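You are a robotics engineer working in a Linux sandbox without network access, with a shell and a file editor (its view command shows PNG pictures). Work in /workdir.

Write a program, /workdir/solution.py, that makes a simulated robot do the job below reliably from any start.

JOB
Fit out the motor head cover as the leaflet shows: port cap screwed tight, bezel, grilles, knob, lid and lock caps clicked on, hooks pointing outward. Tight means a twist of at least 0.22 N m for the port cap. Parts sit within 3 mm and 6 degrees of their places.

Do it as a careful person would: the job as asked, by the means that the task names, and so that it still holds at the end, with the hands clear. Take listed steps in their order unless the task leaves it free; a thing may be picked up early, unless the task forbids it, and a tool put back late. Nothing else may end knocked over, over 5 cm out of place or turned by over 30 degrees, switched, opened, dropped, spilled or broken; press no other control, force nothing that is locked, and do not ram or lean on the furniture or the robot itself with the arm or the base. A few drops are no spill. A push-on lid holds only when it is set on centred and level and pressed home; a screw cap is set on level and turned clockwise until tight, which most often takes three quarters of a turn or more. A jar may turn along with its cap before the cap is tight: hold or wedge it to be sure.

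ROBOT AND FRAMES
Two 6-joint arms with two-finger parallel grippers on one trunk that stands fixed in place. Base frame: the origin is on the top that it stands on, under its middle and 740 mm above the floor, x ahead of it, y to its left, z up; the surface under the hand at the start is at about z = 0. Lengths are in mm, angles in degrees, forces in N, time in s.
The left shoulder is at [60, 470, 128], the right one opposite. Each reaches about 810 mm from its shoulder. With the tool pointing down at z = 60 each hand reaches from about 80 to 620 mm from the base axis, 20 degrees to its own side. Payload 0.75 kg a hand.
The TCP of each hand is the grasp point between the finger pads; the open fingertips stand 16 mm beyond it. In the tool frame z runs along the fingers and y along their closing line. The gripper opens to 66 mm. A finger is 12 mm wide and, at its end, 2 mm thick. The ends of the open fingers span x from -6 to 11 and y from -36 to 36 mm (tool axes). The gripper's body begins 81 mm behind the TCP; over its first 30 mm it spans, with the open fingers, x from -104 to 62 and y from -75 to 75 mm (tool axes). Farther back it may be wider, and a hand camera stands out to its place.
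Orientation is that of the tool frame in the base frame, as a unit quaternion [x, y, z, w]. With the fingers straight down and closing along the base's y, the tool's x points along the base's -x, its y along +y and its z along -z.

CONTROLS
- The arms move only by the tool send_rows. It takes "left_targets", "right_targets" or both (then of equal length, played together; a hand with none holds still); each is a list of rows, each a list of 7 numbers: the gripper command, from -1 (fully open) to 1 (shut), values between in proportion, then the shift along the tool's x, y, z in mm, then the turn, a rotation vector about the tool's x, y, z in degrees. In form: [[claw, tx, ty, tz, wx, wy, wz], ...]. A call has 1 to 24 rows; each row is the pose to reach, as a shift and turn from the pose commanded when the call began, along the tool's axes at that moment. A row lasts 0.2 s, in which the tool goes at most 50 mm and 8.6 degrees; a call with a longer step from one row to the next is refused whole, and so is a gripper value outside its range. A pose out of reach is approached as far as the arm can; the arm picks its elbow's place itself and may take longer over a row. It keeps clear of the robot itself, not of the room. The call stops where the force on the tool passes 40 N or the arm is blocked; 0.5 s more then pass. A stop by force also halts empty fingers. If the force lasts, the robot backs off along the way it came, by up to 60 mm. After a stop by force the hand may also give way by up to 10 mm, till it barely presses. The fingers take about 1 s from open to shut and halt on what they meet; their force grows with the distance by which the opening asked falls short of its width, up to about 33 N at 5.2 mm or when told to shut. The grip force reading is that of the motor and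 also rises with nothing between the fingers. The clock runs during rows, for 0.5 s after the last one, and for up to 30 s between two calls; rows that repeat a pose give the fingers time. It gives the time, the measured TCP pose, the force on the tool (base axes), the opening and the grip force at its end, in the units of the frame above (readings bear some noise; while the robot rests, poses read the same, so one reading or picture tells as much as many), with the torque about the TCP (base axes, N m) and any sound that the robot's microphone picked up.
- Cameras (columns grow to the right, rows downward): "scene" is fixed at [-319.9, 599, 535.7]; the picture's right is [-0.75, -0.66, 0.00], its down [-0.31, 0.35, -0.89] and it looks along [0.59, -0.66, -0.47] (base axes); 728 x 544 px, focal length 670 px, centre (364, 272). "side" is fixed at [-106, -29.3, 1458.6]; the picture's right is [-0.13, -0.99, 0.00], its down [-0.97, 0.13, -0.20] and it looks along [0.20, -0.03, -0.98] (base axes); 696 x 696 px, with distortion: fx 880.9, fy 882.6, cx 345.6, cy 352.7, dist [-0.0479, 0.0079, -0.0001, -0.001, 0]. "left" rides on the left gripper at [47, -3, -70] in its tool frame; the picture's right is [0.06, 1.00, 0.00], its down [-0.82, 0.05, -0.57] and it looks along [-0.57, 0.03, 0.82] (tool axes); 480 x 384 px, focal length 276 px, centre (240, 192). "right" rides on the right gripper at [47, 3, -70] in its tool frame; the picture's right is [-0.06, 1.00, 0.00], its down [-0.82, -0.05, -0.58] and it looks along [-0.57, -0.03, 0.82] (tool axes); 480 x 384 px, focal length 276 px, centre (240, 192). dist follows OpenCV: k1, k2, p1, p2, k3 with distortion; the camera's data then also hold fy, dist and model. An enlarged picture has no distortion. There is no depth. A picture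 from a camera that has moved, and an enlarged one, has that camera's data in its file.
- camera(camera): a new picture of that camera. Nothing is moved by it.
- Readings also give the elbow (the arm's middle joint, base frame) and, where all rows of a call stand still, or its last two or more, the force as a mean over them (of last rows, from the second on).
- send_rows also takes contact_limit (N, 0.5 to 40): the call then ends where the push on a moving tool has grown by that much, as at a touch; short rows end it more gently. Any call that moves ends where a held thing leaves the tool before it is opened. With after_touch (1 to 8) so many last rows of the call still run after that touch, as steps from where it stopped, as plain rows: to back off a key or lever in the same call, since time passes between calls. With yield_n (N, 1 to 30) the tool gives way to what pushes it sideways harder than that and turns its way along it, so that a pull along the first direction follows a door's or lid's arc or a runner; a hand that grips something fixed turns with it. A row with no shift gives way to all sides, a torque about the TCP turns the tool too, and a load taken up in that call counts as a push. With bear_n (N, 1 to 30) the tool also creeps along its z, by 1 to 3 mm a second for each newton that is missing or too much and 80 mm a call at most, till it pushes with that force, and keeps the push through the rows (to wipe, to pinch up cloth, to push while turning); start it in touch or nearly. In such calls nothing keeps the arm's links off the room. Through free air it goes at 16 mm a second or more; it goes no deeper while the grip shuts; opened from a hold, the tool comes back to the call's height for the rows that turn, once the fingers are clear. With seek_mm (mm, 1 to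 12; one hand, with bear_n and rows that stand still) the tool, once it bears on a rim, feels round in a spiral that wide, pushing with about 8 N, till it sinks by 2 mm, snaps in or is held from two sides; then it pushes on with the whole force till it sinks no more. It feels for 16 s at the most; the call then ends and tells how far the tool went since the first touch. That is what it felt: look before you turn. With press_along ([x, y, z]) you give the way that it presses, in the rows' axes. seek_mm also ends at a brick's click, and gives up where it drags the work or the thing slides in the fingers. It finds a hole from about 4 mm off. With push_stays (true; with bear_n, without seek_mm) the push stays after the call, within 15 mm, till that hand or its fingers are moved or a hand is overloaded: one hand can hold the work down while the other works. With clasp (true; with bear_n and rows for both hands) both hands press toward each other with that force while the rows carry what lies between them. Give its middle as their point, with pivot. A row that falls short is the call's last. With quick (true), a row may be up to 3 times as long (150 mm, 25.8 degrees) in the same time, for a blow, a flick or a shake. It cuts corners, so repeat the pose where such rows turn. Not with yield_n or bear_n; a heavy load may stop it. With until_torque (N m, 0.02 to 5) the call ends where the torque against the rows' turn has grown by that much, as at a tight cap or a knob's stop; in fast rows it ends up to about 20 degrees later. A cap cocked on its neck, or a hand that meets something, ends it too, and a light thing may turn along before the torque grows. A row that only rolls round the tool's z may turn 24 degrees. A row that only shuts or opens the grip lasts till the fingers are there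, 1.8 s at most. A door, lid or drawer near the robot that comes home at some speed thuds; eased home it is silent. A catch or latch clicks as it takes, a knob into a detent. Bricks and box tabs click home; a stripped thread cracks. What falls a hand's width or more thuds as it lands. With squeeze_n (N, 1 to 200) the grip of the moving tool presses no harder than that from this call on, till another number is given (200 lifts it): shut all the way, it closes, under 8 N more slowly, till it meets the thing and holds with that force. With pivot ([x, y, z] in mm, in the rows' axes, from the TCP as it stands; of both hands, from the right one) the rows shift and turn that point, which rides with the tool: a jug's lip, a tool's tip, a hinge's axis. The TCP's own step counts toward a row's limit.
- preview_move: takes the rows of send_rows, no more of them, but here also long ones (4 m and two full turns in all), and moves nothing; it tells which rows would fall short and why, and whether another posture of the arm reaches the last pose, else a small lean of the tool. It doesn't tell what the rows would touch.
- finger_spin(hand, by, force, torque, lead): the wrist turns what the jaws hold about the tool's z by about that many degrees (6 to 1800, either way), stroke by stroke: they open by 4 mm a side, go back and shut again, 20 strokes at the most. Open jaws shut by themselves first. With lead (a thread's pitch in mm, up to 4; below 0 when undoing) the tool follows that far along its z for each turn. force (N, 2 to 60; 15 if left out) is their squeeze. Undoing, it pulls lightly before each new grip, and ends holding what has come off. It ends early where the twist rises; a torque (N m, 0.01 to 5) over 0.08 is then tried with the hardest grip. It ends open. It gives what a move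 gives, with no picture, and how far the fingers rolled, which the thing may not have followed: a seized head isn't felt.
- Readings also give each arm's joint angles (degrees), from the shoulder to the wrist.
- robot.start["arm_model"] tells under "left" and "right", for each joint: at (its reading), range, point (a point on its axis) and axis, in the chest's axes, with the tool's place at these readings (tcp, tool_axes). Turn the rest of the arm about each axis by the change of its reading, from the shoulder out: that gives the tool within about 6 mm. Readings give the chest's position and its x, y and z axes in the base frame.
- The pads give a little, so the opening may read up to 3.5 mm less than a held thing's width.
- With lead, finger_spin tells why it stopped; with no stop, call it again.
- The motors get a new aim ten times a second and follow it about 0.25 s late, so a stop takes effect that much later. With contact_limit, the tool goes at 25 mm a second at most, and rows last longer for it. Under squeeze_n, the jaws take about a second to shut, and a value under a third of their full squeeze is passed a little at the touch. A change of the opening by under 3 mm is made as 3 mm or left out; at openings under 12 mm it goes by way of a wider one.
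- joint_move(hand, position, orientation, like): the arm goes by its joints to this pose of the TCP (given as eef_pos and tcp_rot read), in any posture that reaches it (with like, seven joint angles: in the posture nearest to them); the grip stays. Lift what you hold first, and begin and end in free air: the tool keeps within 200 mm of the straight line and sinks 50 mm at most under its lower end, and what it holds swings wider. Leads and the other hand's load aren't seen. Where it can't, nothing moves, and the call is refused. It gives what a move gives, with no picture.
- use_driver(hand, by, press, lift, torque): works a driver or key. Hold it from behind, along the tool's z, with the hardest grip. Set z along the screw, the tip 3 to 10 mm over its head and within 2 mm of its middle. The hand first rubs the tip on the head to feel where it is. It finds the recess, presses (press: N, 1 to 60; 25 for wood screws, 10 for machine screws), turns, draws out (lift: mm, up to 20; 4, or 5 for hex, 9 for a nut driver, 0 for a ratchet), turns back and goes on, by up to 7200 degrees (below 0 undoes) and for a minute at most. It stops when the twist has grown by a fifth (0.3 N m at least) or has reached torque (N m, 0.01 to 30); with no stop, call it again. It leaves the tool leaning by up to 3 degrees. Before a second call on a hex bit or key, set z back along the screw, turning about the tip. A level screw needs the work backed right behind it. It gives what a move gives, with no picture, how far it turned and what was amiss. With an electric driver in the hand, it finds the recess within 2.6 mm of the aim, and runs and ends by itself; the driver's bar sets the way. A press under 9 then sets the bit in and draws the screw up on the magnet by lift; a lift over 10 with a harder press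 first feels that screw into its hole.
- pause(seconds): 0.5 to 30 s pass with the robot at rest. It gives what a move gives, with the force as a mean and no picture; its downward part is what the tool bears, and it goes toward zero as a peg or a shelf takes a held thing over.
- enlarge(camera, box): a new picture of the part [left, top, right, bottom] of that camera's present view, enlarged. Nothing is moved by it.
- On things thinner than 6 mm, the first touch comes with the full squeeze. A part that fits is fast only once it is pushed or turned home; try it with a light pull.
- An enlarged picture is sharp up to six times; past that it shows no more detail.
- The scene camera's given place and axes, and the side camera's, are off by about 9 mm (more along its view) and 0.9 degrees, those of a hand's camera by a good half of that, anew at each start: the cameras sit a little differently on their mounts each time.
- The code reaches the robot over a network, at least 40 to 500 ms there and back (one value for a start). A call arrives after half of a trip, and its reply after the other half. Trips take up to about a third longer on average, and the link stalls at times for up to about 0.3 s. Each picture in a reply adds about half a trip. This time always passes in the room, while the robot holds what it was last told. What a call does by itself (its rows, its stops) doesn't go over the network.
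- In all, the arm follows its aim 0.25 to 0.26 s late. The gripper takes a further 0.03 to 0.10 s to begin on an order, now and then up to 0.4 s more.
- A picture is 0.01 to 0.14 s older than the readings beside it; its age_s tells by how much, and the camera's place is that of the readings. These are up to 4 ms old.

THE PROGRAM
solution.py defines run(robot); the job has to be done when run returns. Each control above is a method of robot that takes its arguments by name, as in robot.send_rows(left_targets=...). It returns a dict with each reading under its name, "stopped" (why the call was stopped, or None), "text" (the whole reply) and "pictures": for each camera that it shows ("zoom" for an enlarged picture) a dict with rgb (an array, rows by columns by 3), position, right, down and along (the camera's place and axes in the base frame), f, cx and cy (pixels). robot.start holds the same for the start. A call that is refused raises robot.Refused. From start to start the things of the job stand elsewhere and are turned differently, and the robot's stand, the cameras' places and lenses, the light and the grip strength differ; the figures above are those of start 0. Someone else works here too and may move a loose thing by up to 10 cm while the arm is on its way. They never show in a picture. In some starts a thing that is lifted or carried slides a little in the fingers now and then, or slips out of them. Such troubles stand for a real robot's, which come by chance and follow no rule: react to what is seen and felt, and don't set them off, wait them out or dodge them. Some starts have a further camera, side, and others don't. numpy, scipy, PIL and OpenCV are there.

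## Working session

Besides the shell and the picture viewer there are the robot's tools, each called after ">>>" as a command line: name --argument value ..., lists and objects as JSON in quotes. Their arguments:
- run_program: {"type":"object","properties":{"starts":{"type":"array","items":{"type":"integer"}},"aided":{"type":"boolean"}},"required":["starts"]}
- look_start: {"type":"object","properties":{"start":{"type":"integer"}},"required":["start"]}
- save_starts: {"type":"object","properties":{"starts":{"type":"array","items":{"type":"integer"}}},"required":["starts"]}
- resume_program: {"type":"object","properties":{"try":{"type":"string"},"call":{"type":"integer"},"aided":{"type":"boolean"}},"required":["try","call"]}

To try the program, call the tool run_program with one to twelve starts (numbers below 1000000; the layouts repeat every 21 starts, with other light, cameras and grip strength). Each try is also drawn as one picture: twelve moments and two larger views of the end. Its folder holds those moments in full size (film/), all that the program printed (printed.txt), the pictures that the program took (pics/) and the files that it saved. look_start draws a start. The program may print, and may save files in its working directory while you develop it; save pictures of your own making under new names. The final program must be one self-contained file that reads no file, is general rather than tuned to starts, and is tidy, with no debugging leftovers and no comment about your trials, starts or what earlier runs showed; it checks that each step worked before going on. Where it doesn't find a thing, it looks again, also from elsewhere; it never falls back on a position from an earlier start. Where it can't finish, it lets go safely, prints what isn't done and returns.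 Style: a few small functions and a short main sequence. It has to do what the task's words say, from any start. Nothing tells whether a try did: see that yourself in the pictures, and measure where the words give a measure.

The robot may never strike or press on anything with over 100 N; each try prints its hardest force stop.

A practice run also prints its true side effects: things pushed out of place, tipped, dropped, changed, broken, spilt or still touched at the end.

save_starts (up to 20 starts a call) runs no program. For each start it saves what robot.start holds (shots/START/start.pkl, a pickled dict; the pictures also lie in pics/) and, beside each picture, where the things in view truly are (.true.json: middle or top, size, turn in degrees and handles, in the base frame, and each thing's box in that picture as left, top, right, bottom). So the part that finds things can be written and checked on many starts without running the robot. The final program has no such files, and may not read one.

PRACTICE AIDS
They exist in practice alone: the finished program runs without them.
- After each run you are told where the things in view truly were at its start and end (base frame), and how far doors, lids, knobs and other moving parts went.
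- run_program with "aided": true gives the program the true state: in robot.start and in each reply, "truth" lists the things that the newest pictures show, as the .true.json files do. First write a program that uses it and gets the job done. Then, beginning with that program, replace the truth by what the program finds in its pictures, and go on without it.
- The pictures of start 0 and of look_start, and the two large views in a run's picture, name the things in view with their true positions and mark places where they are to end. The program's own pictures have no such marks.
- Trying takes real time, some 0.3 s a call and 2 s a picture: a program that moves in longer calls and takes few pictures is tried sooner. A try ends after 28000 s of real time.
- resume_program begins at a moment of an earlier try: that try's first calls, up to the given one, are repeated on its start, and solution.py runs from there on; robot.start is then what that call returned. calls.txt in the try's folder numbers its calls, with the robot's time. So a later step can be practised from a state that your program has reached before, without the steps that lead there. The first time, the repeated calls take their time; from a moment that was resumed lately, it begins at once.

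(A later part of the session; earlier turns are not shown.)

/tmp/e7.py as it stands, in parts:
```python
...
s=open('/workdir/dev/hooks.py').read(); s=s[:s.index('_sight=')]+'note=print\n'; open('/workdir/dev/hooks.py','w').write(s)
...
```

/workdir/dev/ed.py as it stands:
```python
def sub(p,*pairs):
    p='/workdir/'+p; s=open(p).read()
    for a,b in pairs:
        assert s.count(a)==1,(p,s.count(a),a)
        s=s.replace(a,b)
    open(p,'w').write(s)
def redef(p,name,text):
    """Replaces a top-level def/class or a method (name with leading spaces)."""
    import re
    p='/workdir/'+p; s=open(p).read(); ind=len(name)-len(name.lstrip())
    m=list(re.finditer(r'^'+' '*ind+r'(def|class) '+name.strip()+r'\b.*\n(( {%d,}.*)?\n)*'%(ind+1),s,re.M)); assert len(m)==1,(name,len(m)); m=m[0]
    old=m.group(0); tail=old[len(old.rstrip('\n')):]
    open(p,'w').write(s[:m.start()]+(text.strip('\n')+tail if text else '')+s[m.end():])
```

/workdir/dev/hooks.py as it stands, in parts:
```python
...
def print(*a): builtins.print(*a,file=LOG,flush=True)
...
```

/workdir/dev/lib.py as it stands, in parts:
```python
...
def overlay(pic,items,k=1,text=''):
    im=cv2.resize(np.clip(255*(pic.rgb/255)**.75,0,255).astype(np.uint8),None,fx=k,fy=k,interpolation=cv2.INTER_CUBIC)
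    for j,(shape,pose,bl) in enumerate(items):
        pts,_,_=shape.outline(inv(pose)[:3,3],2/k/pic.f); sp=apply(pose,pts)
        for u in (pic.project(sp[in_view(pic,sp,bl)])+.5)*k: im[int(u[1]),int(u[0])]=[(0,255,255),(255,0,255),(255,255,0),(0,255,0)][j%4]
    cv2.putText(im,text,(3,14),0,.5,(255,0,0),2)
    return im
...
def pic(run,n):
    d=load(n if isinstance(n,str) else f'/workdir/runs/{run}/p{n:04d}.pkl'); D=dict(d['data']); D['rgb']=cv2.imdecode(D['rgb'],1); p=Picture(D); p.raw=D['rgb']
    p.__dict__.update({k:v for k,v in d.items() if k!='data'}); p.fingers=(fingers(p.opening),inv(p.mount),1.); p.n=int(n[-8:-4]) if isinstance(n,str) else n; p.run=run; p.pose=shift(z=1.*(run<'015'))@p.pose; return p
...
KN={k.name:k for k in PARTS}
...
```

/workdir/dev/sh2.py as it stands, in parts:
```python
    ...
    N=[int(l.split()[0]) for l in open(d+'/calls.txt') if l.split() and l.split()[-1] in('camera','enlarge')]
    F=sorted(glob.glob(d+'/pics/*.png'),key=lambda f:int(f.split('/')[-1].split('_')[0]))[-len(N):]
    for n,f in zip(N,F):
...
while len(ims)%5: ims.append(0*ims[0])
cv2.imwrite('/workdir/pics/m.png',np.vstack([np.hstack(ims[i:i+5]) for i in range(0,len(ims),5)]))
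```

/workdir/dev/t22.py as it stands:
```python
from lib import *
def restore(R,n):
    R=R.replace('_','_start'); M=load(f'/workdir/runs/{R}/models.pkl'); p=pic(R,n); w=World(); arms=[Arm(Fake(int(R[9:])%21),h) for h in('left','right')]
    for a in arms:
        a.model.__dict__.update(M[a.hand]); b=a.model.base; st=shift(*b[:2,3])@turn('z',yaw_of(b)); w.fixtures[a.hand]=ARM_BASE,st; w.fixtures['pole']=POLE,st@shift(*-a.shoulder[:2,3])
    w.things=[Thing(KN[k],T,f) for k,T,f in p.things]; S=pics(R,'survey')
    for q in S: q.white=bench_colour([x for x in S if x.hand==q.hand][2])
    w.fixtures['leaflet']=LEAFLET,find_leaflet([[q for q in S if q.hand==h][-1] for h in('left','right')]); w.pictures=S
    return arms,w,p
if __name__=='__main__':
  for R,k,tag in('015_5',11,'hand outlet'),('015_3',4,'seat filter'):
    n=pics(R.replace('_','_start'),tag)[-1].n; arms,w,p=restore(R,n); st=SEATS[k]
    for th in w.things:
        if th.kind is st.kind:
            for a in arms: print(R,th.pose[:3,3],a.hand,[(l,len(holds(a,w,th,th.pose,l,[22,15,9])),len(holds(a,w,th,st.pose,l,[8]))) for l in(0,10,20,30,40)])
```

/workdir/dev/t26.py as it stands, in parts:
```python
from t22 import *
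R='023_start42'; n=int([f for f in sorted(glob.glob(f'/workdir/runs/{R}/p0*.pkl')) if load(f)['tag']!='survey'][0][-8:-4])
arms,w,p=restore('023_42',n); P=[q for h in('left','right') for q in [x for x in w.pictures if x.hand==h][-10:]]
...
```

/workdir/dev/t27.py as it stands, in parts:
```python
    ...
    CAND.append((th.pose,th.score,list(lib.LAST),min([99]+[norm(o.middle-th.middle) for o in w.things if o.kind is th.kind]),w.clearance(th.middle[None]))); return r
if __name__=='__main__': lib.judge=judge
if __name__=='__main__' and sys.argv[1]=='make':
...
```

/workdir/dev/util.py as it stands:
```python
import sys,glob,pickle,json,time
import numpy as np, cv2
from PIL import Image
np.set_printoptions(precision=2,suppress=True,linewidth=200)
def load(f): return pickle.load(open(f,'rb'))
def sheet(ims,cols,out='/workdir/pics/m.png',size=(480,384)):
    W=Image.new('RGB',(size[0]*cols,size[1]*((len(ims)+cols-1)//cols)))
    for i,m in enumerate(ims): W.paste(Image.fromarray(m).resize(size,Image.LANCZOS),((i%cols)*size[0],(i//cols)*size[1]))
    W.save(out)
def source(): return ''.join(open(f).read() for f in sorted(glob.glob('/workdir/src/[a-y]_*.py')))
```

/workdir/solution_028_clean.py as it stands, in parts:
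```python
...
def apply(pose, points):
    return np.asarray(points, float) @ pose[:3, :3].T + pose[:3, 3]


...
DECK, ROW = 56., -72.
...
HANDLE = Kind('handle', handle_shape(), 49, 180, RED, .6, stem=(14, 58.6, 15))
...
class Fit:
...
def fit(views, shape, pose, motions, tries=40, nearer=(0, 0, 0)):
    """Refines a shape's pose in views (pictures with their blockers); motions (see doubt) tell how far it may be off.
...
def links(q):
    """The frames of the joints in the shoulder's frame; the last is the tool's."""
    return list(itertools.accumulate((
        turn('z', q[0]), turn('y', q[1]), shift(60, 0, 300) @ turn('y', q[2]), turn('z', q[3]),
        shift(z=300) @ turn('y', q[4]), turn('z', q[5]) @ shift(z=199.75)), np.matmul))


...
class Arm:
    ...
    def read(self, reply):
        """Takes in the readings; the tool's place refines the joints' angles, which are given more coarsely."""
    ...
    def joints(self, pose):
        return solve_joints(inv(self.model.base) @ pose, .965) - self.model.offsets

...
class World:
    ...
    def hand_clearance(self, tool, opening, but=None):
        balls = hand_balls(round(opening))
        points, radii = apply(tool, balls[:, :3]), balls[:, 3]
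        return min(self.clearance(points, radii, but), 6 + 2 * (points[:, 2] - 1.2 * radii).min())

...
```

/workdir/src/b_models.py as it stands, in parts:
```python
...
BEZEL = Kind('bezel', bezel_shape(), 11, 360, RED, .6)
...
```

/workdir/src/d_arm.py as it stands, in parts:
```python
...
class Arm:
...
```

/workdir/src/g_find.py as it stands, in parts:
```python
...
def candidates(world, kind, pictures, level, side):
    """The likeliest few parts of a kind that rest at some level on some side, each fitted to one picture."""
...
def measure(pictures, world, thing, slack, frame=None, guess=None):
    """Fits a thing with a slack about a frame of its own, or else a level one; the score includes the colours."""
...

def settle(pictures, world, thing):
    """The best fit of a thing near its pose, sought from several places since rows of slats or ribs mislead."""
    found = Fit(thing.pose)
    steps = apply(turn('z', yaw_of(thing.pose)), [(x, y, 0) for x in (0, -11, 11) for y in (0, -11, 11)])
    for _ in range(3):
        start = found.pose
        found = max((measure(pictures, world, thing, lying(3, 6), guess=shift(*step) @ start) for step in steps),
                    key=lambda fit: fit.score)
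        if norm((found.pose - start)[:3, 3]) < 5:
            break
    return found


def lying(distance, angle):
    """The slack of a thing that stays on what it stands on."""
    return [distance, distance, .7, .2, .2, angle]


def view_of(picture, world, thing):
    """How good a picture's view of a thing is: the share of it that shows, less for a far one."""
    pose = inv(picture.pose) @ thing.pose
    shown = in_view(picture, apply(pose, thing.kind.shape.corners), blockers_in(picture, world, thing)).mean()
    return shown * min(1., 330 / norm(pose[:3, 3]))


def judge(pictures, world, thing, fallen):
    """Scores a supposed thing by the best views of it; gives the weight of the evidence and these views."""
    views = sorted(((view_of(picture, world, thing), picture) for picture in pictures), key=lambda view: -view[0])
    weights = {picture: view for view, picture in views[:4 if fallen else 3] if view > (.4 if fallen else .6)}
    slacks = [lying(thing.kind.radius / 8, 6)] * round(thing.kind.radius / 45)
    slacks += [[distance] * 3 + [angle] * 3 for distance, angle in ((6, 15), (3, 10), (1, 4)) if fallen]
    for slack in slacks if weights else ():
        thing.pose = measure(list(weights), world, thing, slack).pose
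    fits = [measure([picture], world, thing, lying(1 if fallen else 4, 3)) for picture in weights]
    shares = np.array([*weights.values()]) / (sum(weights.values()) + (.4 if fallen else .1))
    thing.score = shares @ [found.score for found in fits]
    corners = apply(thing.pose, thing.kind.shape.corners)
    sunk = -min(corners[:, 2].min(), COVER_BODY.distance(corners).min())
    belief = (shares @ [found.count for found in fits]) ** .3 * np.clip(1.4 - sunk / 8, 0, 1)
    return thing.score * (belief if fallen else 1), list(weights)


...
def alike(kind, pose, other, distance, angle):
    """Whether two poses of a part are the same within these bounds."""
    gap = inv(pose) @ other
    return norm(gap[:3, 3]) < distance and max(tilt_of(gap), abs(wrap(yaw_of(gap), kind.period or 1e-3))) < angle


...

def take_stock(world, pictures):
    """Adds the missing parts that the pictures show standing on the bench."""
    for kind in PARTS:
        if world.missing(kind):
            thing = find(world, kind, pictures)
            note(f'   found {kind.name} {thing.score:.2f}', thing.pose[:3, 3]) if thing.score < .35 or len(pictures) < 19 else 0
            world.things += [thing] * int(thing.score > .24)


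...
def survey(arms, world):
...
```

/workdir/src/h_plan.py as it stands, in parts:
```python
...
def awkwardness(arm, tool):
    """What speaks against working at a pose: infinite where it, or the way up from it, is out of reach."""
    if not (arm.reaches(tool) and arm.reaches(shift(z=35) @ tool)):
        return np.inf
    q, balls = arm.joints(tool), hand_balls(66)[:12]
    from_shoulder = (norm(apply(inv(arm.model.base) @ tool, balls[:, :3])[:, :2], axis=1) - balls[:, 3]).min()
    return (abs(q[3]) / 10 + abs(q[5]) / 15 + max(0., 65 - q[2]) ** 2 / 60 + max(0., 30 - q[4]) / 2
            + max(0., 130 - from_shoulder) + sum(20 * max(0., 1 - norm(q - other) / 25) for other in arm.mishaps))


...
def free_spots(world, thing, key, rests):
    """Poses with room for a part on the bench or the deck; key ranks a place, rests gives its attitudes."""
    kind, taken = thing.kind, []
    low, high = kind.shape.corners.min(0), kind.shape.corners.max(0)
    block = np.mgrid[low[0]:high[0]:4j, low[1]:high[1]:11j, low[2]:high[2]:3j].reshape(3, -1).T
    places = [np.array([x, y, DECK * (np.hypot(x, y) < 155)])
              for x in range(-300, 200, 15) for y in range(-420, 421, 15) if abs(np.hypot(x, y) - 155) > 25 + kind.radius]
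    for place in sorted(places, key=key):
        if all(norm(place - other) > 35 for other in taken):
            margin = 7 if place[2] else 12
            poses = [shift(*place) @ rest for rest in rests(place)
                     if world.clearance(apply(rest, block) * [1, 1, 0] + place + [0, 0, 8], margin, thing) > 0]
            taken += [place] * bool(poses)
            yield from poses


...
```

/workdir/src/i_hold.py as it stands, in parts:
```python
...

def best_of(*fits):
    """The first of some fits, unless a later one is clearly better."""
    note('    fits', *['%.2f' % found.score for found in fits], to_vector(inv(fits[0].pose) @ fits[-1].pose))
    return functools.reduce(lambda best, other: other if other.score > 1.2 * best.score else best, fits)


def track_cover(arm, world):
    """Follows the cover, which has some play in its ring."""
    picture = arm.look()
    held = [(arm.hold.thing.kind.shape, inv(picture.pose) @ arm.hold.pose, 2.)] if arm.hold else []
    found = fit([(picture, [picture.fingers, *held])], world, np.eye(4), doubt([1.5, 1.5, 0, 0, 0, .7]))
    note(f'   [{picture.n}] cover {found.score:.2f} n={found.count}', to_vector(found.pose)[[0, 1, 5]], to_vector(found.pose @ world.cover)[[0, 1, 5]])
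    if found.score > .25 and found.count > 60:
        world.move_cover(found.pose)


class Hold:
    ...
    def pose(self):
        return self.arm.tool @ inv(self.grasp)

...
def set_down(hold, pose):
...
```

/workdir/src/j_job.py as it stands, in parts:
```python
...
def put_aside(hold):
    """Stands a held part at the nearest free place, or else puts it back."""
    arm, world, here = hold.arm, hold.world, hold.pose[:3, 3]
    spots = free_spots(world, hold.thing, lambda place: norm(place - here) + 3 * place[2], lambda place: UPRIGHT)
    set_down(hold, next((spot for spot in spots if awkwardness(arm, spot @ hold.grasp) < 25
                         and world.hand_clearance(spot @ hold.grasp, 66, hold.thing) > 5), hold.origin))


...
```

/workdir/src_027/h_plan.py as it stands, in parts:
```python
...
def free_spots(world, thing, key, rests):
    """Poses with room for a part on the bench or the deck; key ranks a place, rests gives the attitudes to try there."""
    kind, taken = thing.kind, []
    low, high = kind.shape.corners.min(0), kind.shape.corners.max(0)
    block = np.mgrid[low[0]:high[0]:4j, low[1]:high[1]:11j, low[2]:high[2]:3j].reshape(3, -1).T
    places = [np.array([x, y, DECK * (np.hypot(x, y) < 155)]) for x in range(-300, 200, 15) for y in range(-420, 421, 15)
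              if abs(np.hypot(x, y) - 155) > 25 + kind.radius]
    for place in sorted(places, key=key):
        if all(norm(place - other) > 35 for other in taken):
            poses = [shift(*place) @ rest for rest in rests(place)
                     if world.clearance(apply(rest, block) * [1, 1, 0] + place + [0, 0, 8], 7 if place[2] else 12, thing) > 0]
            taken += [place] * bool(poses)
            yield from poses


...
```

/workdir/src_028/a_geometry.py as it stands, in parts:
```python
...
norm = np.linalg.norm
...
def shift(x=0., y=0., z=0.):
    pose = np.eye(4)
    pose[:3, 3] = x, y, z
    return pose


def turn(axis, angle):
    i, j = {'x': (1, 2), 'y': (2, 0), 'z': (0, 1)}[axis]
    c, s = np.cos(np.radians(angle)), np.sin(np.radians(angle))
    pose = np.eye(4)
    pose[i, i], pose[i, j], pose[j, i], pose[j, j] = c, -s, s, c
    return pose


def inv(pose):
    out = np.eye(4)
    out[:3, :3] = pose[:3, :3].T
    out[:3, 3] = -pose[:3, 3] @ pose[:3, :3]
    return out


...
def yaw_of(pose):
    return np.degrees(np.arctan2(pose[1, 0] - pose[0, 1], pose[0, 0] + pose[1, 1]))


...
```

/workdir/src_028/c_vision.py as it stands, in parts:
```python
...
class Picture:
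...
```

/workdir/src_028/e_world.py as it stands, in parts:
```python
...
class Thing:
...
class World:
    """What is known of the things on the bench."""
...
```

```bash
cd /workdir && cat src/c_vision.py src/f_calibrate.py; ls runs/028_start65/pics | sort -n | head -8; ls runs/028_start65/pics | wc -l; cat dev/lib.py
```

```text
# ---------------------------------------------------------------- fitting shapes to pictures

class Picture:
    def __init__(self, data):
        self.f, self.centre = data['f'], np.array([data['cx'], data['cy']]) - 0.5
        self.pose = shift(*data['position'])
        self.pose[:3, :3] = Rotation.from_matrix(np.c_[data['right'], data['down'], data['along']]).as_matrix()
        self.rgb = cv2.GaussianBlur(np.asarray(data['rgb'], 'f4'), (0, 0), 0.7)
        self.tone = 100 * np.log(self.rgb + 40)
        self.size = np.array(self.rgb.shape[1::-1])

    def project(self, points):
        """Pixels of points given in the camera's frame."""
        return self.centre + self.f * points[..., :2] / np.maximum(points[..., 2:], 1.)

    def shows(self, pixels, border=3):
        return ((pixels > border) & (pixels < self.size - 1 - border)).all(-1)

    def silhouette(self, bodies, margin=0):
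        """The pixels covered by shapes at poses in the camera's frame."""
        mask = np.zeros(self.size[::-1], 'u1')
        for points in (apply(pose, corners) for shape, pose, *_ in bodies for corners in shape.hulls):
            if (points[:, 2] > 15).sum() > 2:
                cv2.fillConvexPoly(mask, cv2.convexHull(self.project(points).clip(-2e4, 2e4).round().astype('i4')), 1)
        return cv2.dilate(mask, np.ones((2 * margin + 1,) * 2)) > 0

    def paint(self):
        """The colour of each pixel, from PLAIN to BLUE."""
        hue, purity, value = cv2.split(cv2.cvtColor((self.rgb / self.white).astype('f4'), cv2.COLOR_RGB2HSV))
        colour = np.array([RED, YELLOW, GREEN, BLUE, RED])[np.digitize(hue, (24, 90, 175, 280))]
        return np.where((purity > .3) & (purity * value > .12), colour, np.where(value < .55, DARK, PLAIN))

    def grain(self):
        """The edges as vectors at twice their normal's angle, 0 to 1 long."""
        down, across = np.gradient(self.tone, axis=(0, 1))
        doubled = ((across + 1j * down) ** 2).mean(2)
        doubled /= np.abs(doubled) + 16
        return np.dstack([doubled.real, doubled.imag]).astype('f4')

    def edges_near(self, pixels, normals, widths, reach, keep=6):
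        """Offsets and strengths (0 to 1) of the clearest steps or bright rims across each pixel."""
        steps = np.arange(-reach - 8, reach + 9, dtype=float)
        line = pixels[:, None] + steps[:, None] * normals[:, None]
        aside = 1.5 * normals[:, None, ::-1] * [1, -1]
        before, middle, after = (sample(self.tone, line + k * aside) for k in (-1, 0, 1))
        slope = np.gradient((before + middle + after) / 3, axis=1)
        signal = np.sqrt(3 * slope.var(2) + slope.mean(2) ** 2)
        skew = np.sqrt(((after - before) ** 2).mean(2)) / 3
        rims = np.nonzero(widths > 0)[0]
        if len(rims):
            rise = np.ascontiguousarray(slope[rims].mean(2))
            grid = np.stack(np.meshgrid(np.arange(len(steps)), np.arange(len(rims))), -1)
            half = np.clip(widths[rims] / 2, 1.2, 7)[:, None, None] * [1, 0]
            signal[rims] = np.sqrt(sample(rise, grid - half).clip(0) * (-sample(rise, grid + half)).clip(0))
        low, peak, high = signal[:, 7:-9], signal[:, 8:-8], signal[:, 9:-7]
        clear = (peak - 1.5 * skew[:, 8:-8] - 0.3).clip(0) * ((peak > low) & (peak >= high))
        offsets = steps[8:-8] + ((high - low) / (2 * np.maximum(2 * peak - low - high, 1e-6))).clip(-.5, .5)
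        best = np.argsort(-clear, axis=1)[:, :keep]
        clear = np.take_along_axis(clear, best, 1)
        return np.take_along_axis(offsets, best, 1).astype('f4'), (clear / (clear + 2.5)).astype('f4')


def sample(image, pixels):
    return cv2.remap(image, np.asarray(pixels, 'f4'), None, cv2.INTER_LINEAR, borderMode=cv2.BORDER_REPLICATE)


def in_view(picture, points, blockers):
    """Which points of the camera's frame lie in the picture and behind none of the (shape, pose, margin) blockers."""
    seen = picture.shows(picture.project(points)) & (points[:, 2] > 15)
    for shape, pose, margin in blockers:
        back = inv(pose)
        seen[seen] = ~shape.hides(apply(back, points[seen]), back[:3, 3], margin)
    return seen


def trace(picture, shape, pose, blockers, most=500):
    """A shape's visible edge points: pixels, normals, widths, and how they move across with a motion of the shape."""
    points, along, widths = shape.outline(inv(pose)[:3, 3], 2.5 / picture.f)
    seen = np.nonzero(picture.shows(picture.project(apply(pose, points))))[0]
    seen = seen[::len(seen) // (2 * most) + 1]
    seen = seen[in_view(picture, apply(pose, points[seen]), blockers)]
    seen = seen[np.linspace(0, len(seen) - 1, min(most, len(seen))).astype(int)]
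    points, spots = points[seen], apply(pose, points[seen])
    across = np.cross(spots, along[seen] @ pose[:3, :3].T)
    across /= np.maximum(norm(across[:, :2], axis=1), 1e-9)[:, None]
    pull = across @ pose[:3, :3] * (picture.f / spots[:, 2:])
    slopes = np.c_[pull, np.radians(np.cross(points, pull))]
    return picture.project(spots), across[:, :2], widths[seen] * norm(pull, axis=1), slopes


@dataclass
class Fit:
    pose: np.ndarray
    score: float = 0.       # the share of the visible edges that the picture bears out
    count: int = 0          # how many edge points were visible
    spread: np.ndarray = field(default_factory=lambda: 1e4 * np.eye(6))


def match(slopes, offsets, strengths, guesses, origin, blurs):
    """Slides each guess toward the edges near it; gives the best one, its score and its information matrix."""
    slopes, unit = slopes.astype('f4'), np.eye(slopes.shape[1])
    worth = min(1., 60 / len(slopes))
    for blur in blurs:
        gaps = offsets - (guesses.astype('f4') @ slopes.T)[..., None]
        belief = strengths * np.exp(gaps * gaps * np.float32(-0.5 / blur ** 2))
        total = belief.sum(2) + 1e-9
        weight = total / (total + 0.25) * (worth / (0.6 * blur) ** 2)
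        information = (slopes.T * weight[:, None]) @ slopes + unit
        push = (weight * (belief * gaps).sum(2) / total) @ slopes - (guesses + origin)
        guesses = guesses + np.linalg.solve(information, push[..., None])[..., 0]
    scores = belief.max(2).mean(1)
    best = np.argmax(scores - 0.003 * ((guesses + origin) ** 2).sum(1))
    return guesses[best], float(scores[best]), information[best]


def fit(views, shape, pose, motions, tries=40, nearer=(0, 0, 0)):
    """Refines a shape's pose in views (pictures with their blockers); motions (see doubt) tell how far it may be off.

    Blur may make it seem nearer than it is, or farther, by about the shift given.
    """
    motions = np.c_[motions, np.r_[nearer, 0, 0, 0]]
    found, moved = Fit(pose), np.zeros(motions.shape[1])
    for stage in range(3):
        traces = [(picture, *trace(picture, shape, inv(picture.pose) @ found.pose, blockers, (160, 260, 500)[stage]))
                  for picture, blockers in views]
        slopes = np.vstack([np.zeros((0, 6)), *(points[-1] for points in traces)]) @ motions
        if len(slopes) < 12:
            return Fit(pose)
        scatter = np.sqrt((slopes ** 2).sum(1).mean()) + 1e-6
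        wide = (min(scatter, 18.), min(scatter, 2.5), 0.)[stage]
        guesses = np.random.default_rng(stage).normal(size=((tries, tries // 2 + 1, 1)[stage], len(moved)))
        if stage == 1:
            guesses = guesses @ np.linalg.cholesky(np.linalg.inv(information)).T
        guesses *= wide / (np.sqrt(((guesses @ slopes.T) ** 2).mean()) + 1e-9)
        guesses[0] = 0
        blurs = np.geomspace(*((max(wide / 2, 1.5), 1.2, 10), (1.3, 0.8, 6), (0.9, 0.7, 6))[stage])
        edges = [picture.edges_near(pixels, normals, widths, int(2.5 * wide) + 4, (6, 4, 3)[stage])
                 for picture, pixels, normals, widths, _ in traces if len(pixels)]
        step, score, information = match(slopes, *map(np.vstack, zip(*edges)), guesses, moved, blurs)
        moved = moved + step
        found = Fit(found.pose @ screw(motions @ step), score, len(slopes),
                    motions @ np.linalg.solve(information, motions.T))
    found.pose = found.pose @ shift(*-moved[-1] * motions[:3, -1])
    return found


def screw(motion):
    """The pose that a steady motion (shift and turn at once) leads to."""
    pose = to_pose(motion)
    pose[:3, 3] = to_pose(motion / 2)[:3, :3] @ motion[:3]
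    return pose


# ---------------------------------------------------------------- finding out where the hands truly are

def fit_mount(pictures, mount):
    """The camera's pose in the tool's frame and the doubt left in it, from pictures of the fingers."""
    motions = doubt([2.5, 3, 4.3, .4, .4, .4], mount)
    pose, moved = inv(mount), np.zeros(6)
    for reach, tries, blurs in (50, 150, (9, 1.5)), (8, 1, (2, 1)), (5, 1, (1.2, .8)):
        parts = []
        for picture in pictures:
            pixels, normals, widths, slopes = trace(picture, fingers(picture.opening), pose, (), 90)
            offsets, strengths = picture.edges_near(pixels, normals, widths, reach)
            parts.append((slopes @ motions, offsets, strengths ** 3))
        guesses = np.random.default_rng(0).normal(size=(tries, 6)) * (np.arange(tries) > 0)[:, None]
        step, score, information = match(*map(np.vstack, zip(*parts)), guesses, moved, np.geomspace(*blurs, 14))
        pose, moved = pose @ screw(motions @ step), moved + step
    left = np.diag([2.5, 3, 4.3, .4, .4, .4]) @ np.linalg.cholesky(np.linalg.inv(information))
    return inv(pose), 1.5 * left, score


def bench_colour(picture):
    light = picture.rgb.mean(2)
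    return np.median(picture.rgb[(light >= np.percentile(light, 50)) & (light <= np.percentile(light, 85))], 0)


def dark_disc(picture):
    """The middle of the dark round patch on the bench that is most like the cover, in the robot's base frame."""
    grid = np.dstack(np.broadcast_arrays(*np.mgrid[-100:750:5, -500:500:5], DECK - 12))
    points = apply(inv(picture.pose), grid.reshape(-1, 3))
    seen = in_view(picture, points, [picture.fingers]).reshape(grid.shape[:2])
    tone = sample(picture.tone, picture.project(points).reshape(*grid.shape[:2], 2)).max(2)
    dark = np.tanh((np.percentile(tone[seen], 75) - 25 - tone) / 15) * seen
    radius = np.hypot(*np.mgrid[-200:201:5, -200:201:5])
    votes = cv2.filter2D(dark, -1, 1. * (radius < 145) - (np.abs(radius - 180) < 20), borderType=cv2.BORDER_CONSTANT)
    votes[norm(grid[..., :2] - [320, 0], axis=2) > 260] = -np.inf
    return grid.reshape(-1, 3)[votes.argmax(), :2]


def fit_cover(picture, guesses, motions, enough=.5):
    """The best fit of the cover from a run of guesses, ending early at one that is good enough."""
    best, view = Fit(np.eye(4)), [(picture, [picture.fingers])]
    for guess in guesses:
        found = fit(view, COVER, guess, motions, 80)
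        while found.score > best.score + .01:
            best, found = found, fit(view, COVER, found.pose, motions * .7, 80)
        if best.score > enough:
            break
    return best


def polar(arm, bearing, radius, height, lean):
    """A pose of the tool by its place round the shoulder; a positive bearing leads toward the other arm."""
    return arm.model.base @ turn('z', -arm.side * bearing) @ pointing([radius, 0, height - 128], 0, lean)


def calibrate_mount(arm):
    for bearing in (5, 25, 45):
        arm.follow(arm.swing(arm.tool, polar(arm, bearing, 270, 200, -25)))
        pictures = []
        for opening in (6, 30, 66):
            arm.grip(opening)
            pictures.append(arm.look())
        mount, mount_doubt, score = fit_mount(pictures, MOUNTS[arm.hand])
        if score > .35:
            arm.model, arm.white = Calibration(arm.shoulder, mount, mount_doubt), bench_colour(pictures[-1])
            return
    raise Trouble('the fingers cannot be made out in the hand camera')


def find_cover(arm):
    """Puts the arm's model into the cover's frame."""
    scatter = np.random.default_rng(0).normal(size=(90, 3)) * np.linspace([8, 8, 8], [30, 30, 25], 90)
    for bearing, radius in (60, 330), (48, 330), (72, 300), (60, 240):
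        arm.follow(arm.swing(arm.tool, polar(arm, bearing, radius, 260, -5)))
        picture = arm.look()
        middle = shift(*dark_disc(picture))
        found = fit_cover(picture, (middle @ shift(x, y) @ turn('z', yaw) for x, y, yaw in scatter),
                          doubt([8, 8, 8, 2, 2, 5], shift(z=DECK)))
        if found.score > .4:
            level = shift(*found.pose[:2, 3]) @ turn('z', yaw_of(found.pose))
            arm.model = Calibration(inv(level) @ arm.shoulder, *arm.model.first[1:])
            arm.model.learn(picture, found)
            return
    raise Trouble('the cover was not found')


def sight_cover(arm, picture):
    """Improves the arm's model by what a picture shows of the cover."""
    found = fit([(picture, [picture.fingers])], COVER, np.eye(4), arm.model.doubt(picture.q), 120)
    note(f'  [{picture.n}] cover {found.score:.2f} n={found.count}', to_vector(found.pose))
    if found.score > .42 and found.count > 150:
        arm.model.learn(picture, found)


def calibrate_joints(arm, world):
    """Looks at the cover from the postures that tell most about the joints' offsets."""
    random, views = np.random.default_rng(1), []
    for x, y, distance, heading, lean, roll in random.uniform(*np.array([[-70, -70, 170, -75, -25, -25],
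                                                                         [70, 70, 280, 75, 30, 25]]), (3000, 6)):
        tool = shift(x, y) @ arm.sighting(np.array([0, 0, DECK]), distance, heading, lean, roll)
        if len(views) < 120 and arm.reaches(tool) and apply(tool, TIP)[2] > 130 and world.hand_clearance(tool, 66) > 30:
            views.append((tool, np.linalg.solve(doubt([.2] * 3 + [.1] * 3, tool), arm.model.slopes(arm.joints(tool)))))
    for _ in range(min(16, len(views))):
        gains = [np.linalg.slogdet(np.eye(6) + slopes @ arm.model.spread @ slopes.T)[1] for _, slopes in views]
        tool, _ = views.pop(np.argsort(gains)[-1 if len(arm.model.sights) > 1 else len(gains) // 8])
        arm.follow(route(arm, world, tool, 66, margin=25))
        sight_cover(arm, arm.look())
        if len(arm.model.sights) == 9:
            return
    raise Trouble('the cover could not be measured')


def calibrate(arm, world):
    find_cover(arm)
    for refine in (True, False):
        stand = shift(*arm.model.base[:2, 3]) @ turn('z', yaw_of(arm.model.base))
        world.fixtures[arm.hand] = ARM_BASE, stand
        world.fixtures['pole'] = POLE, stand @ shift(*-arm.shoulder[:2, 3])
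        if refine:
            calibrate_joints(arm, world)
000_left.json
000_left.png
000_right.json
000_right.png
000_scene.json
000_scene.png
000_side.json
000_side.png
286
from util import *
note=lambda *a:0
exec(source())
np.set_printoptions(precision=2,suppress=True,linewidth=200)
def overlay(pic,items,k=1,text=''):
    im=cv2.resize(np.clip(255*(pic.rgb/255)**.75,0,255).astype(np.uint8),None,fx=k,fy=k,interpolation=cv2.INTER_CUBIC)
    for j,(shape,pose,bl) in enumerate(items):
        pts,_,_=shape.outline(inv(pose)[:3,3],2/k/pic.f); sp=apply(pose,pts)
        for u in (pic.project(sp[in_view(pic,sp,bl)])+.5)*k: im[int(u[1]),int(u[0])]=[(0,255,255),(255,0,255),(255,255,0),(0,255,0)][j%4]
    cv2.putText(im,text,(3,14),0,.5,(255,0,0),2)
    return im
class Fake:
    def __init__(s,n): s.start=load(f'/workdir/shots/{n}/start.pkl')
    def camera(s,camera): return dict(pictures={camera:s.pic})
def truth(n):
    T={}
    for c in('side','scene','left','right'):
        for t in json.load(open(f'/workdir/shots/{n}/pics/000_{c}.true.json'))['things']: T[t['name'],tuple(t['centre'])]=t
    return list(T.values())
def pic(run,n):
    d=load(n if isinstance(n,str) else f'/workdir/runs/{run}/p{n:04d}.pkl'); D=dict(d['data']); D['rgb']=cv2.imdecode(D['rgb'],1); p=Picture(D); p.raw=D['rgb']
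    p.__dict__.update({k:v for k,v in d.items() if k!='data'}); p.fingers=(fingers(p.opening),inv(p.mount),1.); p.n=int(n[-8:-4]) if isinstance(n,str) else n; p.run=run; p.pose=shift(z=1.*(run<'015'))@p.pose; return p
def pics(run,tag=None):
    return [pic(run,f) for f in sorted(glob.glob(f'/workdir/runs/{run}/p0*.pkl')+glob.glob(f'/workdir/runs/{run}/p1*.pkl')) if tag is None or load(f)['tag']==tag]
NAMES={'red rocker switch':RED_SWITCH,'green rocker switch':GREEN_SWITCH,'pilot lens':LENS,'speed controller':CONTROLLER,'tool outlet':OUTLET,'port seal':SEAL,'cover handle':HANDLE,'exhaust filter':FILTER,'cord hook':HOOK,'switch bezel':BEZEL,'speed knob':KNOB,'outlet lid':LID,'port cap':CAP,'exhaust grille':GRILLE}
STARTS11=(0,3,6,7,10,12,13,14,16,18)
def baseframe(l,r):
    d=l[:2,3]-r[:2,3]; return shift(*(l[:2,3]+r[:2,3])/2)@turn('z',np.degrees(np.arctan2(d[1],d[0]))-90)@shift(-60)
def truthpose(t):
    T=shift(*t['centre'][:2],0)@turn('z',t['yaw']+90); return T@shift(0,9.5,0) if 'hook' in t['name'] else T
def scene(R):
    P=pics(R); M=load(f'/workdir/runs/{R}/models.pkl'); w=World()
    for h in('left','right'):
        p=[p for p in P if p.hand==h][2]; lum=p.rgb.mean(2); white=np.median(p.rgb[(lum>=np.percentile(lum,50))&(lum<=np.percentile(lum,85))],0)
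        for p in P:
            if p.hand==h: p.white=white
        b=M[h]['base']; st=shift(*b[:2,3])@turn('z',yaw_of(b)); w.fixtures[h]=ARM_BASE,st; w.fixtures['pole']=POLE,st@shift(-60,470 if h=='right' else -470)
    return P,M,w,baseframe(M['left']['base'],M['right']['base'])
KN={k.name:k for k in PARTS}
def setup(s,R=None):
    R=R or f'011_start{s}'; P,M,w,B=scene(R); w.fixtures['leaflet']=LEAFLET,find_leaflet([p for p in P if p.tag=='leaf'])
    w.things=[Thing(KN[n],T) for n,T in load(f'/workdir/runs/{R}/found.pkl')]; arms=[Arm(Fake(s),h) for h in('left','right')]
    for a in arms: a.model.__dict__.update(M[a.hand])
    return arms,w
```

```bash
cd /workdir && ls runs/028_start65/pics | sort -n | sed -n 9,16p; ls runs/028_start65/pics | sort -n | tail -3; head -c 600 runs/028_start65/pics/000_left.json; echo; head -20 runs/028_start65/calls.txt; ls runs/028_start65 | head -12
```

```text
005_left.json
005_left.png
007_left.json
007_left.png
009_left.json
009_left.png
014_right.json
014_right.png
553_left.png
554_left.json
554_left.png
{"position": [269.8, 153.2, 303.4], "right": [-0.0538, 0.9984, 0.0182], "down": [0.8257, 0.0342, 0.563], "along": [0.5615, 0.0452, -0.8262], "f": 276.2, "cx": 240.0, "cy": 192.0, "age_s": 0.037}
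1 0.9 s joint_move
2 3.6 s send_rows
3 5.2 s send_rows
4 5.4 s camera
5 6.9 s send_rows
6 7.1 s camera
7 8.4 s send_rows
8 8.5 s camera
9 9.7 s joint_move
10 13.0 s send_rows
11 14.4 s send_rows
12 14.5 s camera
13 15.8 s send_rows
14 16.0 s camera
15 17.3 s send_rows
16 17.4 s camera
17 20.4 s send_rows
18 20.5 s camera
19 23.5 s send_rows
20 23.7 s camera
calls.txt
film
film.png
pics
printed.txt
solution.py
```

```bash
cd /workdir/dev && cat > t31.py <<'E'
from lib import *
import pickle,os
# replays the survey of a clean run from its saved pictures: replay('028_65') -> arms, world, pictures
class Tape:
    class Refused(Exception): pass
    def __init__(s,R):
        d='/workdir/runs/'+R.replace('_','_start'); s.start=load(f'/workdir/shots/{int(R[4:])%21}/start.pkl')
        s.F=[f for f in sorted(glob.glob(d+'/pics/*.png'),key=lambda f:int(f.split('/')[-1].split('_')[0])) if '/000_' not in f]
    def camera(s,camera):
        f=s.F.pop(0); D={k:np.array(v) if isinstance(v,list) else v for k,v in json.load(open(f[:-3]+'json')).items()}; D['rgb']=cv2.imread(f)[...,::-1]
        assert camera in f,(f,camera)
        return dict(pictures={camera:D})
def send(s,aims,**o): s.q=s.aim=np.array(aims[-1]); s.opening=min(65.9,33*(1-s.claw))
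def replay(R):
    global take_stock
    Arm.send=send; Arm.reset=lambda s,q:send(s,[q]); tape=Tape(R); arms,w=[Arm(tape,'left'),Arm(tape,'right')],World(); P=[]
    G=survey.__globals__; old=G['take_stock']; G['take_stock']=lambda w,p:P.extend(p); Picture.n=0
    survey(arms,w); G['take_stock']=old
    return arms,w,P
if __name__=='__main__':
    arms,w,P=replay(sys.argv[1]); print(len(P))
    for th in candidates(w,BEZEL,P,0,('x',0)):
        wt,v=judge(P,w,th,False); print(th.pose[:2,3],'%.0f'%yaw_of(th.pose),'%.2f'%wt,[P.index(p) for p in v])
    take_stock(w,P); print(' '.join('%s%.0f'%(t.kind.name[:2],100*t.score) for t in w.things)); b=w.things[0]; print(b.pose[:3,3],yaw_of(b.pose))
    V=sorted(P,key=lambda p:-view_of(p,w,b))[:4]; print([(P.index(p),round(view_of(p,w,b),2)) for p in V])
    cv2.imwrite('/workdir/pics/m.png',np.vstack([np.hstack([overlay(p,[(BEZEL.shape,inv(p.pose)@b.pose,[])]) for p in V[i:i+2]]) for i in(0,2)])[...,::-1])
E
export PYTHONPATH=.:$PYTHONPATH; time timeout 500 python3 t31.py 028_65
```

```text
20
[ 41.84 305.06] 3 0.00 []
[ 41.98 309.77] -178 0.33 [3]
[ 43.23 269.18] -177 0.28 [8, 3]
[ 43.56 304.62] 3 0.00 []
[150.26 301.97] 11 0.07 [8, 7, 4]
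[ 40.79 309.7 ] -177 0.00 []
be33 ha49 se73 re38 fi62 fi59 lo52 lo50 gr38 ho40 ho40 le54 li50 co51 gr69 gr69 kn57 po47 ou41
[ 42.25 309.54  -1.99] -177.50552371820777
[(3, np.float64(0.57)), (8, np.float64(0.5)), (7, np.float64(0.48)), (0, np.float64(0.47))]
real	0m26.464s
user	0m27.523s
sys	0m0.423s
```

View /workdir/pics/m.png

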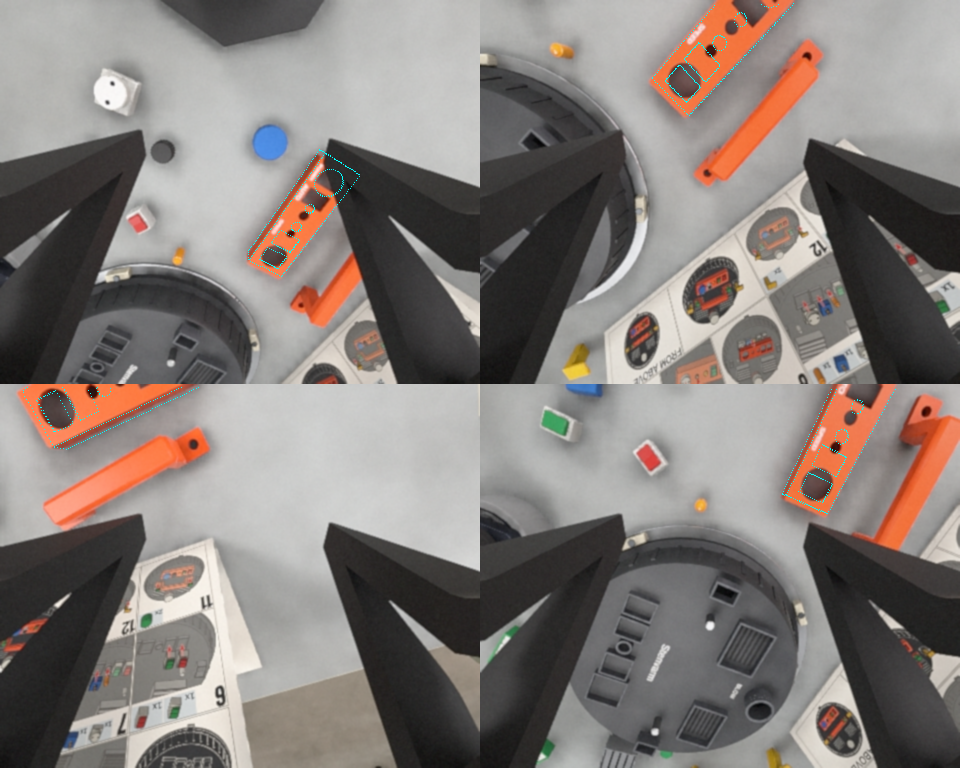

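```bash
cd /workdir/dev && cat > t32.py <<'E'
from t22 import *
# right against flipped scores in the track pictures
for a in sys.argv[1:]:
    R=a.replace('_','_start'); F=[(f,load(f)) for f in sorted(glob.glob(f'/workdir/runs/{R}/p0*.pkl'))]; out=[]; w=None
    for i,(f,d) in enumerate(F):
        if d['tag'] in('pick bezel','pick hook') and F[i-1][1]['tag']!=d['tag']:
            if w is None: arms,w,p=restore(a,int(f[-8:-4]))
            p=pic(R,f); w.things=[Thing(KN[k],T,x) for k,T,x in p.things]; p.white=[q for q in w.pictures if q.hand==p.hand][0].white
            th=min((t for t in w.things if t.kind.name==d['tag'][5:] and not t.fitted),key=lambda t:norm((t.pose-p.pose)[:2,3]))
            s=[max(((measure([p],w,th,lying(3,6),guess=th.pose@shift(x,y)@turn('z',yaw)).score,y) for x in(0,-11,11) for y in range(-33,34,11))) for yaw in(0,180)]
            out.append('%s %.0f/%.0f(%d)'%(d['tag'][5:7],100*s[0][0],100*s[1][0],s[1][1]))
    print(a,*out,flush=True)
E
export PYTHONPATH=.:$PYTHONPATH; ls -d ../runs/023_* ../runs/022_* | sed 's/.*runs.//; s/_start/_/' | tr '\n' ' '; echo; (timeout 550 python3 t32.py $(ls -d ../runs/023_start* | sed 's/.*runs.//; s/_start/_/') > /tmp/a.txt 2>&1 & timeout 550 python3 t32.py $(ls -d ../runs/022_start* | sed 's/.*runs.//; s/_start/_/') > /tmp/b.txt 2>&1; wait); cat /tmp/a.txt /tmp/b.txt | cut -c1-200 | tail -30
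```

```text
022_14 022_16 022_2 022_3 022_4 022_5 023_42 023_43 023_45 023_48 023_49 023_50 023_51 023_52 023_53 023_54 023_57 023_59 
023_42 be 61/35(-11) ho 9/11(22) ho 50/35(-33)
023_43 be 70/36(22) ho 12/25(33) ho 49/33(-11)
023_45 be 64/30(22) ho 42/35(-22) ho 45/34(-22) ho 49/31(-33)
023_48 be 63/33(0) ho 0/0(33) ho 43/28(-22)
023_49 be 65/35(22) ho 46/36(-11) ho 44/27(-11)
023_50 be 53/33(0) ho 53/39(-11) ho 55/31(-22)
023_51 be 70/37(22) ho 49/36(-11) ho 51/31(-22)
023_52 be 68/35(22) ho 0/0(33) ho 39/28(-22)
023_53 be 61/36(0) ho 39/33(-11) ho 40/28(-11)
023_54 be 68/30(0) ho 43/29(-22) ho 42/31(-33)
023_57 be 71/38(22) ho 0/0(33) ho 48/32(-22)
023_59 be 76/36(0) ho 40/36(-11) ho 49/34(-22) ho 43/28(-22)
022_14
022_16 be 73/36(22)
022_2 be 66/33(22) ho 39/34(-11) ho 44/30(-11)
022_3 be 61/30(-11) ho 39/34(-11) ho 38/30(-11) ho 38/33(-33)
022_4 be 70/34(11) ho 49/37(-11) ho 48/31(-22) ho 50/32(-22)
022_5 be 66/38(22)
```

```bash
cd /workdir/dev && export PYTHONPATH=.:$PYTHONPATH && cat > /tmp/e1.py <<'E'
from ed import *
s=open('/workdir/src/i_hold.py').read(); i=s.index('def best_of'); j=s.index('def track_cover'); B=s[i:j]
sub('src/i_hold.py',(B,''))
redef('src/g_find.py','settle',B+'''def settle(pictures, world, thing):
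    """The best fit of a thing near its pose, sought from several poses since rows of slats, ribs or holes mislead."""
    def best_near(pose, reach):
        steps = apply(turn('z', yaw_of(pose)), [(x, y, 0) for x in (0, -11, 11) for y in range(-reach, reach + 1, 11)])
        return max((measure(pictures, world, thing, lying(3, 6), guess=shift(*step) @ pose) for step in steps),
                   key=lambda fit: fit.score)

    found = Fit(thing.pose)
    for _ in range(3):
        start, found = found.pose, best_near(found.pose, 11)
        if norm((found.pose - start)[:3, 3]) < 5:
            break
    return best_of(found, best_near(found.pose @ turn('z', 180), 33)) if thing.kind.period == 360 else found
''')
sub('src/g_find.py',('''    weights = {picture: view for view, picture in views[:4 if fallen else 3] if view > (.4 if fallen else .6)}
''','''    least = .4 if fallen or thing.kind.radius > 50 else .6
    weights = {picture: view for view, picture in views[:4 if fallen else 3] if view > least}
'''))
sub('src/h_plan.py',('''    return (abs(q[3]) / 10 + abs(q[5]) / 15 + max(0., 65 - q[2]) ** 2 / 60 + max(0., 30 - q[4]) / 2
            + max(0., 130 - from_shoulder) + sum(20 * max(0., 1 - norm(q - other) / 25) for other in arm.mishaps))
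''','''    wrist, pole = links(q)[4][:2, 3], apply(inv(arm.shoulder), [-40, 0, 0])[:2]
    from_pole = norm(pole - wrist * np.clip(pole @ wrist / (wrist @ wrist), 0, 1))
    return (abs(q[3]) / 10 + abs(q[5]) / 15 + max(0., 65 - q[2]) ** 2 / 60 + max(0., 30 - q[4]) / 2
            + max(0., 130 - from_shoulder) + max(0., 120 - from_pole)
            + sum(20 * max(0., 1 - norm(q - other) / 25) for other in arm.mishaps))
'''),('''    places = [np.array([x, y, DECK * (np.hypot(x, y) < 155)])
              for x in range(-300, 200, 15) for y in range(-420, 421, 15) if abs(np.hypot(x, y) - 155) > 25 + kind.radius]
''','''    places = [np.array([x, y, DECK * (np.hypot(x, y) < 155)]) for x in range(-300, 200, 15)
              for y in range(-420, 421, 15) if abs(np.hypot(x, y) - 155) > 25 + kind.radius]
'''))
sub('src/j_job.py',('''    set_down(hold, next((spot for spot in spots if awkwardness(arm, spot @ hold.grasp) < 25
                         and world.hand_clearance(spot @ hold.grasp, 66, hold.thing) > 5), hold.origin))
''','''    spot = next((spot for spot in spots if awkwardness(arm, spot @ hold.grasp) < 25
                 and world.hand_clearance(spot @ hold.grasp, 66, hold.thing) > 5), hold.origin)
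    arm.mishaps.append(arm.joints(spot @ hold.grasp))
    set_down(hold, spot)
'''))
E
python3 /tmp/e1.py; diff -r ../src ../src_028 | grep -c '^[<>]'; cat > t33.py <<'E'
from t31 import *
# survey replay: new against old code
import re
old={}; exec(open('/workdir/solution_028_clean.py').read(),old)
for a in sys.argv[1:]:
    try: arms,w,P=replay(a)
    except Exception as e: print(a,'no replay',repr(e)[:80]); continue
    take_stock(w,P); new=list(w.things); w.things=[]
    G=globals(); keep={n:G[n] for n in('settle','judge')}
    import types
    for n in keep: G[n]=types.FunctionType(old[n].__code__,G)
    take_stock(w,P); G.update(keep)
    print(a,len(w.things),len(new),*['%s%.0f'%(t.kind.name[:2],100*t.score) for t in new if t.score<.36 or t.kind in(BEZEL,HANDLE)],'DIFF',*[(t.kind.name,t.pose[:2,3].round(),round(yaw_of(t.pose))) for t in new if not any(o.kind is t.kind and alike(t.kind,t.pose,o.pose,4,8) for o in w.things)],flush=True)
E
(timeout 570 python3 t33.py 028_65 028_67 028_68 028_69 028_70 028_71 028_72 028_73 028_74 028_75 028_77 028_79 > /tmp/a.txt 2>&1 & timeout 570 python3 t33.py $(ls -d ../runs/024_start* | sed 's/.*runs.//; s/_start/_/') > /tmp/b.txt 2>&1; wait); cat /tmp/a.txt /tmp/b.txt | cut -c1-200 | tail -30
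```

```text
44
028_65 19 19 be58 ha50 DIFF
028_67 19 19 be59 ha44 gr35 DIFF
028_68 19 19 be62 ha49 DIFF
028_69 19 19 be60 ha46 re34 ou35 DIFF
028_70 19 19 be70 ha50 re36 gr36 DIFF
028_71 19 19 be59 ha49 gr35 DIFF
028_72 19 19 be67 ha45 ou35 DIFF
028_73 19 19 be57 ha44 gr33 ou35 DIFF
028_74 19 19 be47 ha41 re32 gr32 ou30 DIFF
028_75 19 19 be47 ha45 re36 DIFF
024_44 19 19 be59 ha50 re33 gr35 ou30 DIFF
024_46 19 19 be57 ha38 re33 gr33 ou30 DIFF
024_47 19 19 be62 ha48 gr33 ou35 DIFF
024_55 19 19 be70 ha51 DIFF
024_56 19 19 be61 ha44 DIFF
024_58 19 19 be64 ha50 DIFF
024_60 19 19 be67 ha51 DIFF
024_61 19 19 be60 ha49 ou30 DIFF
024_62 19 19 be59 ha46 ou34 DIFF
```

```bash
cd /workdir/dev && export PYTHONPATH=.:$PYTHONPATH && sed -i 's/G=globals();/G=take_stock.__globals__;/' t33.py && sed "s/for n in('settle','judge')/for n in('judge',)/" t33.py > t34.py && (timeout 500 python3 t33.py 028_65 028_74 028_75 028_77 028_79 028_69 028_73 > /tmp/a.txt 2>&1 & (timeout 100 python3 t34.py 028_65; timeout 400 python3 t33.py 024_63 024_64 024_66 024_46 024_44 024_47 ) > /tmp/b.txt 2>&1; wait); cat /tmp/a.txt /tmp/b.txt | cut -c1-200 | tail -30
```

```text
028_65 19 19 be58 ha50 DIFF ('bezel', array([ 41., 305.]), 3)
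028_74 19 19 be47 ha41 re32 gr32 ou30 DIFF
028_75 19 19 be47 ha45 re36 DIFF
028_77 19 19 be62 ha44 DIFF
028_79 19 19 be63 ha45 DIFF
028_69 19 19 be60 ha46 re34 ou35 DIFF
028_73 19 19 be57 ha44 gr33 ou35 DIFF
028_65 19 19 be58 ha50 DIFF
024_63 19 19 be56 ha34 re32 gr31 ou25 DIFF
024_64 19 19 be64 ha43 re35 DIFF
024_66 19 19 be69 ha49 ou36 DIFF
024_46 19 19 be57 ha38 re33 gr33 ou30 DIFF
024_44 19 19 be59 ha50 re33 gr35 ou30 DIFF
024_47 19 19 be62 ha48 gr33 ou35 DIFF
```

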